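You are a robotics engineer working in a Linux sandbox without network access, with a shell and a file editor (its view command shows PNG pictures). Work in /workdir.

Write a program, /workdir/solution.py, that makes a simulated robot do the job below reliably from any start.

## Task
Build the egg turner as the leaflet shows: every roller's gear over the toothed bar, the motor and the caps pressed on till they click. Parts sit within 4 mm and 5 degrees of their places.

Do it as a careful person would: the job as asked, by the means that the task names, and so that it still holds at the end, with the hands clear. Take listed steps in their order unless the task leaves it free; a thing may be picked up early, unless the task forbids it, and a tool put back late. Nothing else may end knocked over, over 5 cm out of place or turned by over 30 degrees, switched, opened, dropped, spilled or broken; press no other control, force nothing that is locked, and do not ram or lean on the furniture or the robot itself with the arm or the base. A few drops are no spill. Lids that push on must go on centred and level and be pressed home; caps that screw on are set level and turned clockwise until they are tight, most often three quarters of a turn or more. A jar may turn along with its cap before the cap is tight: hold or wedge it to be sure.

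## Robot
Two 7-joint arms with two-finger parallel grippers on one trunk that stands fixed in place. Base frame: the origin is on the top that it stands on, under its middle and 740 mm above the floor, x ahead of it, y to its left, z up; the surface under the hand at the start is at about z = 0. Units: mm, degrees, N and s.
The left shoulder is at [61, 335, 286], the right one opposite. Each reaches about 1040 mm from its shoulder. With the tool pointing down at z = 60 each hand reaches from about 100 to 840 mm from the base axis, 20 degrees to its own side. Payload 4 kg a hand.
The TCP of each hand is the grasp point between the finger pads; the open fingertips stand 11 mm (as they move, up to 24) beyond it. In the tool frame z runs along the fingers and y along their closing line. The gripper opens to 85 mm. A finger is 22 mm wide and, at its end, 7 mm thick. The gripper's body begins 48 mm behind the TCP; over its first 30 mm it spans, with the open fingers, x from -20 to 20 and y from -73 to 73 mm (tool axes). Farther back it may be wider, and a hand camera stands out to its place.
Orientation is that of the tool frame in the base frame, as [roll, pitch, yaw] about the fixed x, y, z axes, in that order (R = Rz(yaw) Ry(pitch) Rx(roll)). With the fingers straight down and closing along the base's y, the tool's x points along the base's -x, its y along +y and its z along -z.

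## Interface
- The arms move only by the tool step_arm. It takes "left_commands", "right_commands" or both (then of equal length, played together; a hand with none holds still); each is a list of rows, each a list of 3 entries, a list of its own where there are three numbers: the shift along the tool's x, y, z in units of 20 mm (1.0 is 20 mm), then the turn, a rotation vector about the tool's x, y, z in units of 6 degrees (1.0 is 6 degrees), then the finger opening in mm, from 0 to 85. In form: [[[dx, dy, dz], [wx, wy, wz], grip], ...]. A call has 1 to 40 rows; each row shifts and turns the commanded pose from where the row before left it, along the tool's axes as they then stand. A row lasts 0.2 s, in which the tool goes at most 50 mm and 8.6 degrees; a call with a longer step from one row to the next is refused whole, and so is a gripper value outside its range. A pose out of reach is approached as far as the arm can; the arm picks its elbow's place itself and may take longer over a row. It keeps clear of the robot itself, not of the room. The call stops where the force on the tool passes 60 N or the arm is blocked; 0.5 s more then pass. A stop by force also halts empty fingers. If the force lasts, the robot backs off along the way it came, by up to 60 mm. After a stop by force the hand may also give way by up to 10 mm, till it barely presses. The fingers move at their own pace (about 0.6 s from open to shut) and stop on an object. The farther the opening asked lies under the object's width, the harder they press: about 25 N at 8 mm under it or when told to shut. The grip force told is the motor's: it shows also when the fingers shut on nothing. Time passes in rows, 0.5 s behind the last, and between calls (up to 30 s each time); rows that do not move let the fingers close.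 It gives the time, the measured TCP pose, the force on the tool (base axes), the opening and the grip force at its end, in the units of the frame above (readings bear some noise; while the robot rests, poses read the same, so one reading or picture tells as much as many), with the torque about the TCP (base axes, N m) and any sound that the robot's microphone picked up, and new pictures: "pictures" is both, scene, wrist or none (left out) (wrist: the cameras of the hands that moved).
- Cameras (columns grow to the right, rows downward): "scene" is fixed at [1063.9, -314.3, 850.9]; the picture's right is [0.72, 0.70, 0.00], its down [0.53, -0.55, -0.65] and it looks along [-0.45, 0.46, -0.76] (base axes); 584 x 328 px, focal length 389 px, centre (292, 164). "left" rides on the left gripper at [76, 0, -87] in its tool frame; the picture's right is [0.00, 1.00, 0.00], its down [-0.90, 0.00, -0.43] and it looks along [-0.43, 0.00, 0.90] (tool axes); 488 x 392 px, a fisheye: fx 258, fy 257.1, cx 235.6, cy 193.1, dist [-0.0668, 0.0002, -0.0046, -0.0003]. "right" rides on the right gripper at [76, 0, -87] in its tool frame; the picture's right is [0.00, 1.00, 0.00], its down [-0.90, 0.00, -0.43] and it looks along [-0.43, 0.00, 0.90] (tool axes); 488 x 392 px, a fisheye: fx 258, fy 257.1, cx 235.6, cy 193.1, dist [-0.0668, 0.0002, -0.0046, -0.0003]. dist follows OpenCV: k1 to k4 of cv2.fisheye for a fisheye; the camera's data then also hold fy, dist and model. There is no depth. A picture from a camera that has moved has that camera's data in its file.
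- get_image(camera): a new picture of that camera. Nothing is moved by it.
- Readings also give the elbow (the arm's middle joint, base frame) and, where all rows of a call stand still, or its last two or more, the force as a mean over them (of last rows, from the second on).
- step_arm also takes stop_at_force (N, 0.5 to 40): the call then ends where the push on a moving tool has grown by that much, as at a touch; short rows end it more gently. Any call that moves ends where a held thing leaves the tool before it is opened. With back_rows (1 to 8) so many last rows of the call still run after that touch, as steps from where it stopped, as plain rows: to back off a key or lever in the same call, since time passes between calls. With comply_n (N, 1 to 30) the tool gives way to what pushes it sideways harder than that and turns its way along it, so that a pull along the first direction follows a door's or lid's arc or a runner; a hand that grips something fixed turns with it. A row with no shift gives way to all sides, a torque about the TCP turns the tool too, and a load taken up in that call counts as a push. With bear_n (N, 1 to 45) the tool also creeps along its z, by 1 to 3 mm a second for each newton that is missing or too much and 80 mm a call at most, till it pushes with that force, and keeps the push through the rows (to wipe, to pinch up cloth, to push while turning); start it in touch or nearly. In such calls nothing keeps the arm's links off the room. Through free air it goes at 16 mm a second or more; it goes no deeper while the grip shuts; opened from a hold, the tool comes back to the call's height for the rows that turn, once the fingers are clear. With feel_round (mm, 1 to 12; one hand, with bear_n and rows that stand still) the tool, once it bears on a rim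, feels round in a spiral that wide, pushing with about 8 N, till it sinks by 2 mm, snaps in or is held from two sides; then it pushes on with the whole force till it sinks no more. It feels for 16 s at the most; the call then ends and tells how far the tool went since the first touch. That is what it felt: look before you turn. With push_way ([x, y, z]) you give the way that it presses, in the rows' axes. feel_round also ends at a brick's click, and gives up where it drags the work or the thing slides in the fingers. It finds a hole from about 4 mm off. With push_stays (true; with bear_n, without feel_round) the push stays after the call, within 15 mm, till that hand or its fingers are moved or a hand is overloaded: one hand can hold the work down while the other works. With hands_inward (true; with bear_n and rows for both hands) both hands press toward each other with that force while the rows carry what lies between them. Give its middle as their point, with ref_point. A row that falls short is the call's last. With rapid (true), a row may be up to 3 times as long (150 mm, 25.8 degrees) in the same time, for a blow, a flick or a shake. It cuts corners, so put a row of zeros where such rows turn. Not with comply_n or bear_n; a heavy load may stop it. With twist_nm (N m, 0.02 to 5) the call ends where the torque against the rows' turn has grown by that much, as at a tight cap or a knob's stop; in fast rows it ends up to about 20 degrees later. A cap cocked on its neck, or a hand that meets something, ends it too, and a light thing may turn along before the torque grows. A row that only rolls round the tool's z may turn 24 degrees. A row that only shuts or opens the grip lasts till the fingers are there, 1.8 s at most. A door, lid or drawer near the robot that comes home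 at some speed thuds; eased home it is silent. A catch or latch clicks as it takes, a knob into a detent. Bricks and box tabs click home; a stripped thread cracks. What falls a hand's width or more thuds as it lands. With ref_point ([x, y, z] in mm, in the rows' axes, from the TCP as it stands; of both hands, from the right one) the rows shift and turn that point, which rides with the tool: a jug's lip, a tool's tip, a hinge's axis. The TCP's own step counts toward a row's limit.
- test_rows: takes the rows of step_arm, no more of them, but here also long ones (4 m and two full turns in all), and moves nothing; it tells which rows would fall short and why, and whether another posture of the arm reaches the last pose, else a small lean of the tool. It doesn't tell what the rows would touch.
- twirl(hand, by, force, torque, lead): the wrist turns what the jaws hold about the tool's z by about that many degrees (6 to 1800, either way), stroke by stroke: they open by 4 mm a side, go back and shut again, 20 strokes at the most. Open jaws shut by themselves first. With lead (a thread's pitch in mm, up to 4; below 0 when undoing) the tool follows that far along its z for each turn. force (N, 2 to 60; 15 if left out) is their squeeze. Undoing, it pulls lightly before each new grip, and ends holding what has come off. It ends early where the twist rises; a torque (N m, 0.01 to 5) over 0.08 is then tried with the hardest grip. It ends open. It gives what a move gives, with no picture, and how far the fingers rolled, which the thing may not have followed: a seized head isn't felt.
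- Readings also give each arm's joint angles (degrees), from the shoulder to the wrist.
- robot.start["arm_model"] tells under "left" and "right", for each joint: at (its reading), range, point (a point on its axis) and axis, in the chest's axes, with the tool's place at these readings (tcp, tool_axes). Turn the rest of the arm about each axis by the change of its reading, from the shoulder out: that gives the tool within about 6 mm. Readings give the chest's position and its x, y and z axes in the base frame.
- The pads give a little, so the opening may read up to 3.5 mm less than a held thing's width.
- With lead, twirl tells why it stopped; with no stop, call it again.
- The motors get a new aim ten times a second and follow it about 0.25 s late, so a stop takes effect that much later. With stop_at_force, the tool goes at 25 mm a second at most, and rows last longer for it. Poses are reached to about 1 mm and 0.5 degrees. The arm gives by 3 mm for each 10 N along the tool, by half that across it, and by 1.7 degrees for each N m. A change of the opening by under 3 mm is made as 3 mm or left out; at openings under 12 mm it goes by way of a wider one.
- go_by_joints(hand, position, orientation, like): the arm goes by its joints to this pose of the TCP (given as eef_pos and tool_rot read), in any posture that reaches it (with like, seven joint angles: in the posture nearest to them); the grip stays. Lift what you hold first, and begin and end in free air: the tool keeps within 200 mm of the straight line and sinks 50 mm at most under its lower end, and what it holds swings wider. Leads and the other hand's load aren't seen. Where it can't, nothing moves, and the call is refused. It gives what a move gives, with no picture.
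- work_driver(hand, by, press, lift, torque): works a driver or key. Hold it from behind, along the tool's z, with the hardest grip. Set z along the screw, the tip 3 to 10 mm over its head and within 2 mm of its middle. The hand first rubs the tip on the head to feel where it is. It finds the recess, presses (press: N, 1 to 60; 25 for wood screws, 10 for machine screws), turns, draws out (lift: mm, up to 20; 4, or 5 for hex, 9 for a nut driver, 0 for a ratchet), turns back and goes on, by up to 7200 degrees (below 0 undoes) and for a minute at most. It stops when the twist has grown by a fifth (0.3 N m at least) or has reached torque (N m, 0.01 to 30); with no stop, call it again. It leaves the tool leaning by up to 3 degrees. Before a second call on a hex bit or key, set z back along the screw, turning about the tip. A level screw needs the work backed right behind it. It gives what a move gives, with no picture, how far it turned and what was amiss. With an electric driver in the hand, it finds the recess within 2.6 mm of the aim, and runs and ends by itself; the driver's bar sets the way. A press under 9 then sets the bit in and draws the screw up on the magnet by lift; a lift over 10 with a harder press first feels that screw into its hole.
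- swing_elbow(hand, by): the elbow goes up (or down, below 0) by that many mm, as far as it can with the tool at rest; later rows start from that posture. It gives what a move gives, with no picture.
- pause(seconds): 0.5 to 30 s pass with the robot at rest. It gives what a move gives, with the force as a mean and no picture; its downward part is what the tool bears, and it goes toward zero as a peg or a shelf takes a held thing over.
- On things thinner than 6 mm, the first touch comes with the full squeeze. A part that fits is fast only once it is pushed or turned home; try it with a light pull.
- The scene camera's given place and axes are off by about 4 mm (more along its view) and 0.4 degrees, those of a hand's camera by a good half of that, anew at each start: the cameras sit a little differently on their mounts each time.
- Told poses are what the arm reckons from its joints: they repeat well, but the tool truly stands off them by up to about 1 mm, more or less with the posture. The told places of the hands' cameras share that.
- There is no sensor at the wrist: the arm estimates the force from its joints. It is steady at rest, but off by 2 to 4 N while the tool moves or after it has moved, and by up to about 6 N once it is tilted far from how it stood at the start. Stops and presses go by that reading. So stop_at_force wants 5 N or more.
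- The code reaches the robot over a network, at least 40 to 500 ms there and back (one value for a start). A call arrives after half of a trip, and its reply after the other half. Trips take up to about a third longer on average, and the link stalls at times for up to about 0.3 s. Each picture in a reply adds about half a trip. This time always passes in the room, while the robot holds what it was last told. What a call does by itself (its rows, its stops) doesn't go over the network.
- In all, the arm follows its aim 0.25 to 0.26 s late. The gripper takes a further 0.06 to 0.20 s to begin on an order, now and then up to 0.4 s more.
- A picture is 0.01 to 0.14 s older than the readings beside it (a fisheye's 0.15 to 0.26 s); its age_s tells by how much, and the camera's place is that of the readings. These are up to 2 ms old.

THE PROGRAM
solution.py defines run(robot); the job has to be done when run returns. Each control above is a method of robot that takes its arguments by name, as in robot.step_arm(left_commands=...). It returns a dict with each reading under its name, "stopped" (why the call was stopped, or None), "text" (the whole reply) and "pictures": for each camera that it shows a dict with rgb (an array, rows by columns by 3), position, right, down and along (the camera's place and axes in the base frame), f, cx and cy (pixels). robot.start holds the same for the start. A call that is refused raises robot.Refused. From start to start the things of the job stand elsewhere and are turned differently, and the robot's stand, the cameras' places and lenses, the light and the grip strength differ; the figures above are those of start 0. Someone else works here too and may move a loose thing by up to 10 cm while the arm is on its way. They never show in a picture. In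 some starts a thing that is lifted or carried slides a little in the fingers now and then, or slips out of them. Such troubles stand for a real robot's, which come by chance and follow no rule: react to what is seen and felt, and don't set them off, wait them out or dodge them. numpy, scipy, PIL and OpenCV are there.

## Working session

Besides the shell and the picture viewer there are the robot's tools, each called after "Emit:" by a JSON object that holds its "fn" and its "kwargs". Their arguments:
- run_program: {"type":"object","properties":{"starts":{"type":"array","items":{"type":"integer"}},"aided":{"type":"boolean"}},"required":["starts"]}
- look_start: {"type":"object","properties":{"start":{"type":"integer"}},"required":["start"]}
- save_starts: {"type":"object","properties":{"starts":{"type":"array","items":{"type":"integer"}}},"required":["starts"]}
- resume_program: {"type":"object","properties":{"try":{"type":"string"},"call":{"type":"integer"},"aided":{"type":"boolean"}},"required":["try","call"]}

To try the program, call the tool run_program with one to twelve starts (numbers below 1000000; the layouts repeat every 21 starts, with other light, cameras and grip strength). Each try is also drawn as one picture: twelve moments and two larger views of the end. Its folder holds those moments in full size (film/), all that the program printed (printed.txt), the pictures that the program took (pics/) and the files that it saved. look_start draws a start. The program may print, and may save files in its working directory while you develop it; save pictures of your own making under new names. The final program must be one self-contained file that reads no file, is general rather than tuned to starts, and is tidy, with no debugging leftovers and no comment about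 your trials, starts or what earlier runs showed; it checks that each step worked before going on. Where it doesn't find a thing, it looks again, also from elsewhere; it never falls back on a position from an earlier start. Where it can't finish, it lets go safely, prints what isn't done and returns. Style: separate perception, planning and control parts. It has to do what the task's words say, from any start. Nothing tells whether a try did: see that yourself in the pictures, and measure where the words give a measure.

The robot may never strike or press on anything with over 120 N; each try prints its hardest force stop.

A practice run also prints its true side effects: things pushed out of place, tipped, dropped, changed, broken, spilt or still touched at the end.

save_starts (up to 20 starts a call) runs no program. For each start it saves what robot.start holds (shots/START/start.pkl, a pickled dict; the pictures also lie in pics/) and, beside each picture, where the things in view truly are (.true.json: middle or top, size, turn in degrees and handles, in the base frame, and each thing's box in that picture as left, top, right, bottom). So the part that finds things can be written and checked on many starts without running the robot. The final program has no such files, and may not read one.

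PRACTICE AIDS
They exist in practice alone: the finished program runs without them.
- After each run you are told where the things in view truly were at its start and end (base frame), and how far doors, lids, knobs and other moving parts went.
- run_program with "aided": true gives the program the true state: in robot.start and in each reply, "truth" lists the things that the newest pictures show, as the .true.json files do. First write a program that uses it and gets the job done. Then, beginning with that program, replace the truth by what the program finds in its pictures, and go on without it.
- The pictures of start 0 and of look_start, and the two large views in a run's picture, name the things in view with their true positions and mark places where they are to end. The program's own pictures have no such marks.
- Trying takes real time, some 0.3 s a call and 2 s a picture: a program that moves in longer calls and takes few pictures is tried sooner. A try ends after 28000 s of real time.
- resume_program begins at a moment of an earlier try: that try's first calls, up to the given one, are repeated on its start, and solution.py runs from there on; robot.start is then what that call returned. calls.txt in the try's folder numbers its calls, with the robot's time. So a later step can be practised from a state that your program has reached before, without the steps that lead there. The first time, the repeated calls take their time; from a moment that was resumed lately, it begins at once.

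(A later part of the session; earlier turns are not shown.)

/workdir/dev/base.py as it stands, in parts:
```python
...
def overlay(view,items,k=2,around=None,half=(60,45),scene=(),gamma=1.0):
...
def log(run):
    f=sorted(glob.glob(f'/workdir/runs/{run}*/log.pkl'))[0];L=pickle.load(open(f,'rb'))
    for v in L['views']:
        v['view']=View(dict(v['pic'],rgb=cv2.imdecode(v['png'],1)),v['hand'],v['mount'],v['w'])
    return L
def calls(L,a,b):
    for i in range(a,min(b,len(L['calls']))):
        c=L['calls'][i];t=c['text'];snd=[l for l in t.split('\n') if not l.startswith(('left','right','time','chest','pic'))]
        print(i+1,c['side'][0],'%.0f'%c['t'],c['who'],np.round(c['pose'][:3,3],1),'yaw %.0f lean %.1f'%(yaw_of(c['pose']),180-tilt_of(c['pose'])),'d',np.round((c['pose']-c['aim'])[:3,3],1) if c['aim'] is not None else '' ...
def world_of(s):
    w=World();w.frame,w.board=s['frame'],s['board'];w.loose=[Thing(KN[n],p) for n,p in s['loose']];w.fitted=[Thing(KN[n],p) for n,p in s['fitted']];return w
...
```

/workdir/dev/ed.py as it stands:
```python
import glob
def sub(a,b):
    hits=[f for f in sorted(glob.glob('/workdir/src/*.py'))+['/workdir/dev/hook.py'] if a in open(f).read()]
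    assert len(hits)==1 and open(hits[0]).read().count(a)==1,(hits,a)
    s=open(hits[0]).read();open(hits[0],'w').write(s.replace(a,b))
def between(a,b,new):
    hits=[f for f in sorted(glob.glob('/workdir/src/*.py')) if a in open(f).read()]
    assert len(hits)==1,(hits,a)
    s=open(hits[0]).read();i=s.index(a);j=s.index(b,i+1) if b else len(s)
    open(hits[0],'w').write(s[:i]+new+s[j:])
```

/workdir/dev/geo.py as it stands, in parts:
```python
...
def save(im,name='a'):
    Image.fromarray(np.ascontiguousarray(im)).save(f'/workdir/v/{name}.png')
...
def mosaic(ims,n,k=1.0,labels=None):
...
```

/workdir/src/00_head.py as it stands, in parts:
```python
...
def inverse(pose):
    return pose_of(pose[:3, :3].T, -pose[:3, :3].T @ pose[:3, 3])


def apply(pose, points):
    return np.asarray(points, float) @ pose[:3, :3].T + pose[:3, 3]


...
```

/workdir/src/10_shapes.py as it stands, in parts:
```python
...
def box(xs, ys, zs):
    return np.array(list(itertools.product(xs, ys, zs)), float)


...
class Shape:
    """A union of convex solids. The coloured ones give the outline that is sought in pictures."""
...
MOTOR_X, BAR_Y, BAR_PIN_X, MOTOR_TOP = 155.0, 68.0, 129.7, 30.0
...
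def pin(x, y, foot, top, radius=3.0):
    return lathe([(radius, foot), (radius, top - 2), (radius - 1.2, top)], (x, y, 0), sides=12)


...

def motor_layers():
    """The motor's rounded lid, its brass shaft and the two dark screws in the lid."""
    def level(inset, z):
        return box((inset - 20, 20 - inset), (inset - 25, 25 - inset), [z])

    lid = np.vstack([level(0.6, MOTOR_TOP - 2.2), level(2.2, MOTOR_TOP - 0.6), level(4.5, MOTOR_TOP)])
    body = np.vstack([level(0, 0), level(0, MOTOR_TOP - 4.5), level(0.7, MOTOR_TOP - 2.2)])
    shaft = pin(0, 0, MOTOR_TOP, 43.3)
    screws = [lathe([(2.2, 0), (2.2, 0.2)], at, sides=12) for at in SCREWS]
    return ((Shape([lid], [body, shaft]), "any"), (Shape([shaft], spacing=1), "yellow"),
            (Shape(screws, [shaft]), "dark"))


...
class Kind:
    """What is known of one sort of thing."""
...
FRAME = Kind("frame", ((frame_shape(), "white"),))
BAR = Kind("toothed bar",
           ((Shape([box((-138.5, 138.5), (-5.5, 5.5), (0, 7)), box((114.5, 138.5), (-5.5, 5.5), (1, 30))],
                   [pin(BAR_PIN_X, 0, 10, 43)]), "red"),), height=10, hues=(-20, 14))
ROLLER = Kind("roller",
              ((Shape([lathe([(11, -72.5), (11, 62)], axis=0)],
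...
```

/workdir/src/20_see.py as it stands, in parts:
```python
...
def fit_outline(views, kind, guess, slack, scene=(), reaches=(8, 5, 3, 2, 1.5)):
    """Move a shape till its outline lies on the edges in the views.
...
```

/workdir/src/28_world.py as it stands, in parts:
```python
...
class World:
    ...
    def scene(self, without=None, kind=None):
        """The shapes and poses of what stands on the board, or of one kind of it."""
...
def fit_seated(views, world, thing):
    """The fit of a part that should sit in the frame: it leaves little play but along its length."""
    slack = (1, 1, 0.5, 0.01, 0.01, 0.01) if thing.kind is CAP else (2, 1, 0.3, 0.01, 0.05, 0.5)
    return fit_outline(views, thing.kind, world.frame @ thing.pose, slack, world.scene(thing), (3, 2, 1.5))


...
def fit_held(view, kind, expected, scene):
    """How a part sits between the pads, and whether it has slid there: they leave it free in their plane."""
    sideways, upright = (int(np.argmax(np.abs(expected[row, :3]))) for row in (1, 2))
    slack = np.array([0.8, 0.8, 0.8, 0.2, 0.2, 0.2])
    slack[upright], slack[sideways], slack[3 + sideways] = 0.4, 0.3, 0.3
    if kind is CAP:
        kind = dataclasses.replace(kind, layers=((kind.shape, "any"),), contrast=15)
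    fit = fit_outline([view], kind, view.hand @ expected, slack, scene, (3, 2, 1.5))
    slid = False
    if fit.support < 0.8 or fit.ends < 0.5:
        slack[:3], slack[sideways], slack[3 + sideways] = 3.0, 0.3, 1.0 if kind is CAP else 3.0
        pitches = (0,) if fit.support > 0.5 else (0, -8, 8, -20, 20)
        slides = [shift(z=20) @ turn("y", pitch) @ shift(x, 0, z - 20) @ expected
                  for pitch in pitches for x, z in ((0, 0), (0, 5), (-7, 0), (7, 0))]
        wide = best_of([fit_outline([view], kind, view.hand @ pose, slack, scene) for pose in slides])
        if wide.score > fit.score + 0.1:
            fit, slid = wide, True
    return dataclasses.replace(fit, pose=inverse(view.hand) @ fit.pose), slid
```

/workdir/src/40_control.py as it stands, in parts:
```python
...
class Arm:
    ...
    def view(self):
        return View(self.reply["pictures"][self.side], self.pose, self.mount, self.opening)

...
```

View /workdir/v/a.png

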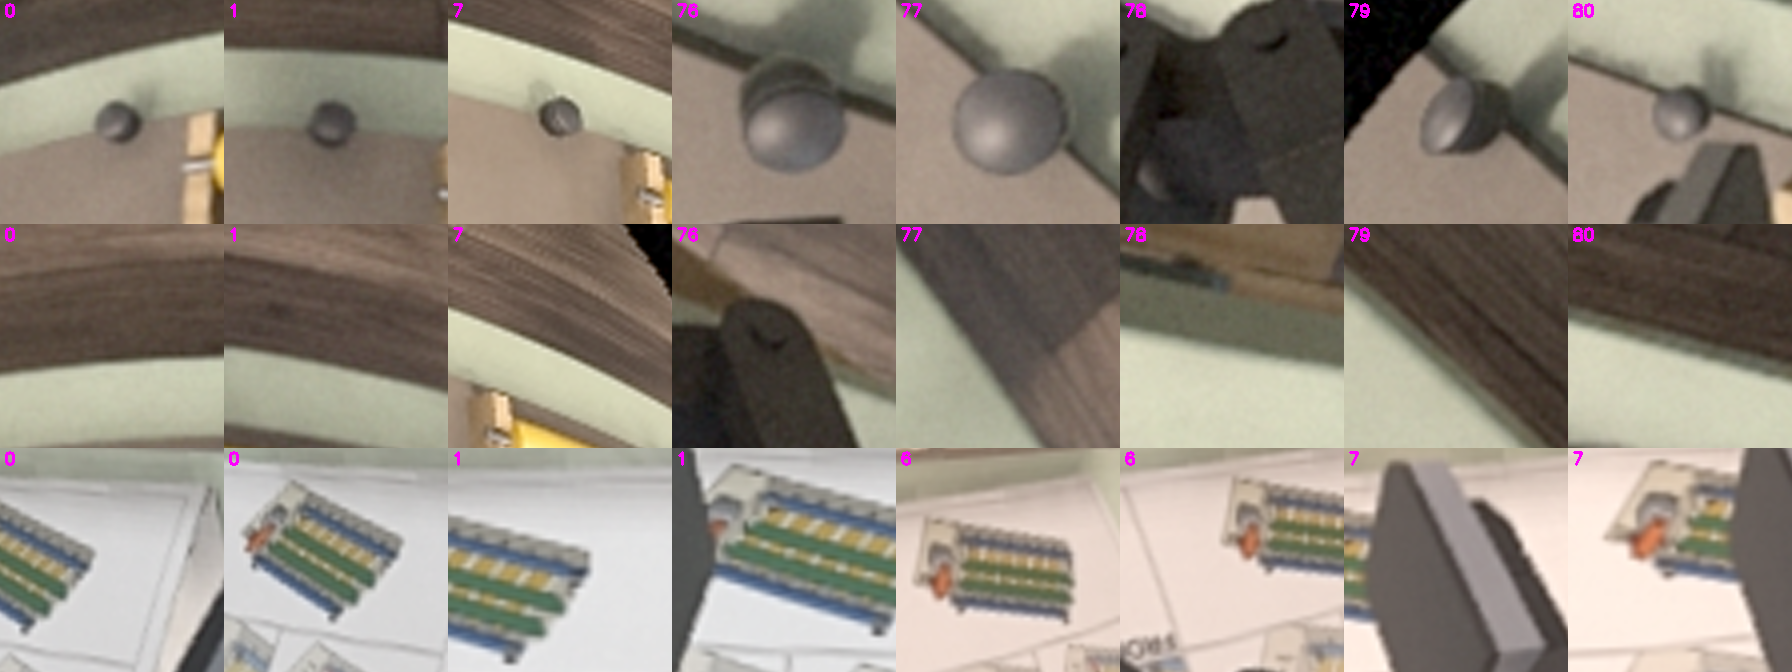

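```bash
cd /workdir/dev; cat >> base.py <<'E'
def news(L):
    "true places outside the frame that were never seen before"
    known={};out=[]
    for i,v in enumerate(L['views']):
        F=v['state']['frame']
        for t in v['truth'] or []:
            c=np.array(t.get('centre',t.get('top')),float);k=known.setdefault(t['name'],[])
            if all(np.linalg.norm(c-o)>5 for o in k):
                k.append(c)
                if i>11 and not (abs(apply(inverse(F),c)[:2]-(30,0))<(165,95)).all(): out.append((i,v['who'][0],t['name'],c.astype(int).tolist(),t.get('yaw'),t.get('tilt')))
    return out
E
cat > t.py <<'E'
from base import *
for st in (0,1,2,3,4,5,10,13):
    L=log('012_start%d'%st)
    print(st,news(L)[:12])
L=log('012_start5');calls(L,127,131)
E
python t.py | cut -c1-900
```

```text
0 [(80, 'examine', 'push cap', [550, -120, 17], 90.0, 90), (91, 'examine', 'push cap', [580, 400, 17], -90.0, 90)]
1 []
2 [(84, 'examine', 'push cap', [581, 401, 17], -97.0, 87)]
3 []
4 []
5 [(60, 'examine', 'keeper strip', [592, 386, 23], -176.0, 0)]
10 [(84, 'examine', 'push cap', [581, 400, 17], -90.0, 90)]
13 []
128 l 371 pick<g [616.2 380.7  46.3] yaw 0 lean 0.1 d [-0.1  0.   0.1] w 16.1 F [-2.1 -0.8 -0.4] 
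129 l 372 go<pick [616.1 381.   66.9] yaw 0 lean 0.1 d [-0.1  0.3  0.6] w 16.1 F [-0.7 -0.1 -1.2] 
130 l 374 go<travel [606.9 364.2 139.9] yaw -5 lean 0.4 d [158.2 300.   35.1] w 0.0 F [-0.5  0.1  1.2] stopped in row 4 (left hand): the held thing left the tool; the commanded pose is now the measured one
131 l 375 let_go<recover [606.9 363.9 139.7] yaw -5 lean 0.3 d [ 0.  -0.3 -0.2] w 28.1 F [-1.   0.2  1.6] 
```

```bash
cd /workdir/dev; cat > t.py <<'E'
from base import *
pin_=pin(BAR_PIN_X,0,10,43)
def mk(top,pinl,sp=1.2):
    layers=BAR.layers
    if top: layers+=((Shape([box((114.5,138.5),(-5.5,5.5),(29.9,30))],[pin(BAR_PIN_X,0,30,43)],spacing=sp),"any"),)
    return dataclasses.replace(BAR,layers=layers)
K=mk(1,0)
ims=[]
for st in (4,5,0,1,10):
    L=log('012_start%d'%st)
    for i,v in enumerate(L['views'][:30]):
        s=v['state']
        if s['held']=='toothed bar' and v['who'][0]=='line_up':
            exp=s['hold'] if not(st==4 and i in(16,17,18)) else L['views'][15]['state']['hold']
            sc=world_of(s).scene();t=[t for t in v['truth'] if 'bar' in t['name']][0]
            print(st,i,'true',t['centre'],t['foot_top_z'])
            for kind in (BAR,K):
                f,sl=fit_held(v['view'],kind,exp,sc);T=v['hand']@f.pose
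                z=apply(T,box((-138.5,138.5),(0,),(0,43)))[:,2]
                print('     ',round(f.support,2),round(f.ends,2),f.seen,sl,apply(T,(0,0,21.5)).round(1),z.min().round(1),z.max().round(1))
            if len(ims)<5 and i in (15,25): ims.append(overlay(v['view'],[(l[0],T) for l in K.layers],k=4,gamma=0.7)[4*160:4*300,4*200:4*270])
save(mosaic(ims,5))
E
python t.py
```

```text
4 15 true [464.0, 177.0, 84.0] [57.0, 112.0]
      0.88 0.73 106 False [463.  175.3  99. ] 77.2 120.7
      0.9 0.81 127 True [463.1 175.3  90.7] 68.4 113.1
4 16 true [462.0, 176.0, 91.0] [67.0, 114.0]
      0.79 0.23 107 False [462.7 175.4  98.5] 76.3 120.7
      0.73 0.64 138 True [462.7 172.5  97.3] 72.3 122.3
4 17 true [464.0, 177.0, 91.0] [68.0, 114.0]
      0.8 0.64 112 True [464.2 171.2  97.5] 69.8 125.1
      0.84 0.64 128 True [464.2 173.1  97.9] 73.8 122.1
4 18 true [465.0, 182.0, 93.0] [66.0, 120.0]
      0.8 0.27 107 False [464.9 180.7 100.7] 72.9 128.6
      0.84 0.67 126 True [465.  180.3  94.8] 68.0 121.6
4 25 true [464.0, 174.0, 98.0] [76.0, 120.0]
      0.93 0.86 106 False [463.7 176.   99.5] 77.7 121.4
      0.9 0.86 125 True [463.7 176.1  95. ] 73.3 116.7
4 26 true [463.0, 174.0, 97.0] [75.0, 119.0]
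      0.93 0.86 106 False [462.9 175.8  99.3] 77.2 121.3
      0.91 0.86 127 True [462.9 175.9  94.5] 72.8 116.3
5 15 true [465.0, 124.0, 100.0] [78.0, 122.0]
      0.96 0.91 104 False [465.8 124.9 101.4] 79.6 123.2
      0.88 0.86 125 False [465.8 123.9 101.3] 79.2 123.3
5 17 true [464.0, 126.0, 97.0] [74.0, 120.0]
      0.95 0.86 104 False [464.6 126.6 100.2] 78.5 121.8
      0.9 0.86 125 False [464.6 125.6 100. ] 78.1 121.9
0 15 true [465.0, 176.0, 99.0] [77.0, 121.0]
      0.97 0.91 106 False [465.3 175.2  99.1] 77.2 120.9
      0.91 0.84 125 False [465.3 175.2  99.1] 77.2 120.9
1 15 true [466.0, 175.0, 98.0] [77.0, 120.0]
      0.95 0.95 106 False [466.1 174.9  99.3] 77.5 121.1
      0.89 0.84 125 False [466.1 174.4  99.2] 77.5 121.0
10 15 true [466.0, 176.0, 94.0] [67.0, 120.0]
      0.96 0.91 108 False [465.3 175.4  99.4] 77.5 121.2
      0.83 0.62 127 False [465.3 175.1  99.3] 77.1 121.4
```

View /workdir/v/a.png

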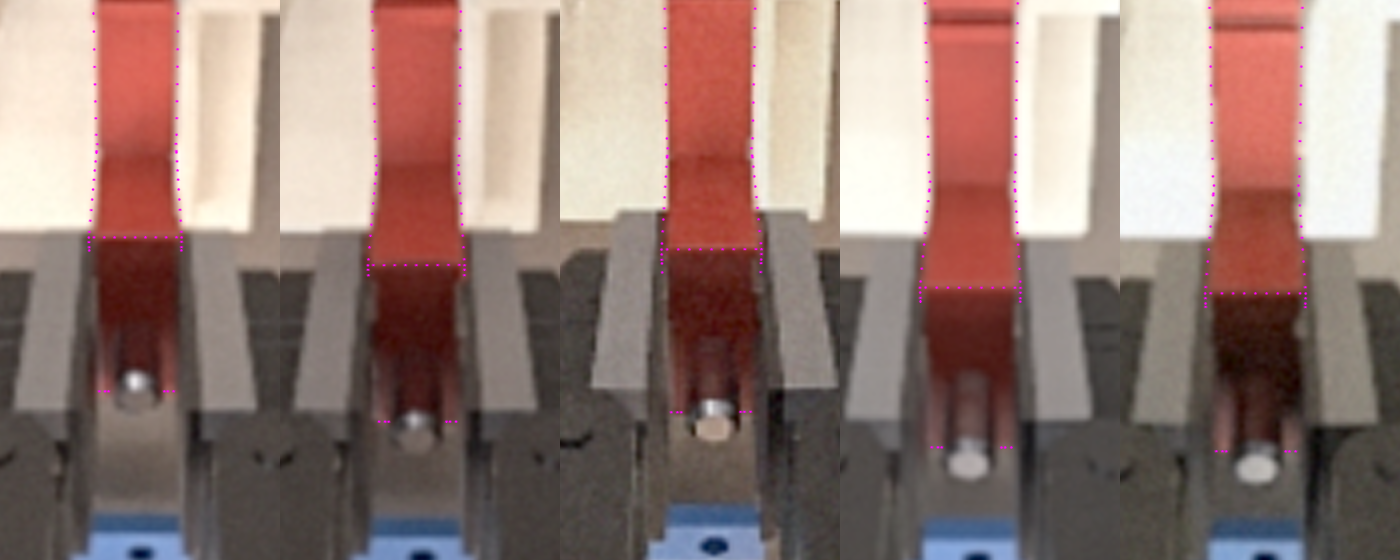

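```bash
cd /workdir/dev; cat > e.py <<'E'
from ed import *
# ---- bar: shoulder layer
between('BAR = Kind("toothed bar",','ROLLER = Kind(','''BAR = Kind("toothed bar", bar_layers(), height=10, hues=(-20, 14))
''')
sub('def motor_layers():','''def bar_layers():
    """The toothed bar with the tower at its end, and the tower's top, which is lit differently."""
    rack, tower = box((-138.5, 138.5), (-5.5, 5.5), (0, 7)), box((114.5, 138.5), (-5.5, 5.5), (1, 30))
    top, bar_pin = box((114.5, 138.5), (-5.5, 5.5), (29.9, 30)), pin(BAR_PIN_X, 0, 30, 43)
    return (Shape([rack, tower], [bar_pin]), "red"), (Shape([top], [bar_pin], spacing=1.5), "any")


def motor_layers():''')
sub("fit = fit_outline([view], kind, view.hand @ expected, slack, scene, (3, 2, 1.5))",
    "fit = fit_outline([view], kind, view.hand @ expected, slack, scene, (4.5, 3, 2, 1.5))")
E
python e.py; cat > t.py <<'E'
from base import *
for st in (0,1,2,3,4,5,10,13):
    L=log('012_start%d'%st);V=L['views']
    out=[]
    for i,v in enumerate(V):
        s=v['state'];w=world_of(s)
        if v['who'][0]=='check' and (len(s['fitted'])==1 or v['who'][1]=='build'):
            vs=[x['view'] for x in V[i-1:i+1] if x['who']==v['who']]
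            f=fit_seated(vs,w,w.fitted[0]);t=[t for t in v['truth'] if 'bar' in t['name']][0]
            out.append('%d chk %.2f %.2f %d y %.1f true %d'%(i,f.support,f.ends,f.seen,f.pose[1,3],t['centre'][1]))
        if s['held']=='toothed bar' and v['who'][0]=='line_up' and i in(15,25):
            f,sl=fit_held(v['view'],BAR,s['hold'],w.scene());out.append('%d held %.2f %.2f %s'%(i,f.support,f.ends,sl))
    print(st,' | '.join(out))
E
python t.py
```

```text
0 15 held 0.91 0.82 False | 17 chk 0.80 1.00 79 y 175.9 true 176 | 104 chk 0.78 0.87 81 y 175.5 true 176
1 15 held 0.92 0.88 False | 17 chk 0.76 0.87 80 y 175.8 true 176 | 91 chk 0.66 0.54 79 y 176.1 true 176 | 92 chk 0.63 0.81 172 y 174.6 true 176
2 15 held 0.93 0.88 False | 17 chk 0.85 1.00 79 y 176.1 true 176 | 97 chk 0.90 0.90 80 y 176.3 true 176
3 15 held 0.91 0.88 False | 17 chk 0.70 0.85 81 y 124.0 true 126 | 104 chk 0.72 0.74 81 y 124.5 true 126
4 15 held 0.92 0.82 True | 20 chk 0.54 0.36 81 y 177.1 true 182 | 21 chk 0.83 0.94 226 y 181.9 true 182 | 25 held 0.83 0.58 False | 28 chk 0.69 0.85 81 y 175.8 true 175 | 102 chk 0.62 0.67 80 y 174.9 true 175 | 103 chk 0.66 0.77 168 y 175.1 true 175
5 15 held 0.91 0.88 False | 19 chk 0.80 0.97 79 y 126.6 true 126 | 99 chk 0.69 0.82 80 y 126.2 true 126
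10 15 held 0.88 0.85 False | 17 chk 0.71 0.82 80 y 174.9 true 175 | 109 chk 0.76 0.67 80 y 174.1 true 175 | 110 chk 0.70 0.79 167 y 174.1 true 175
13 15 held 0.91 0.88 False | 17 chk 0.89 0.97 76 y 175.7 true 177 | 94 chk 0.88 0.91 76 y 176.8 true 177
```

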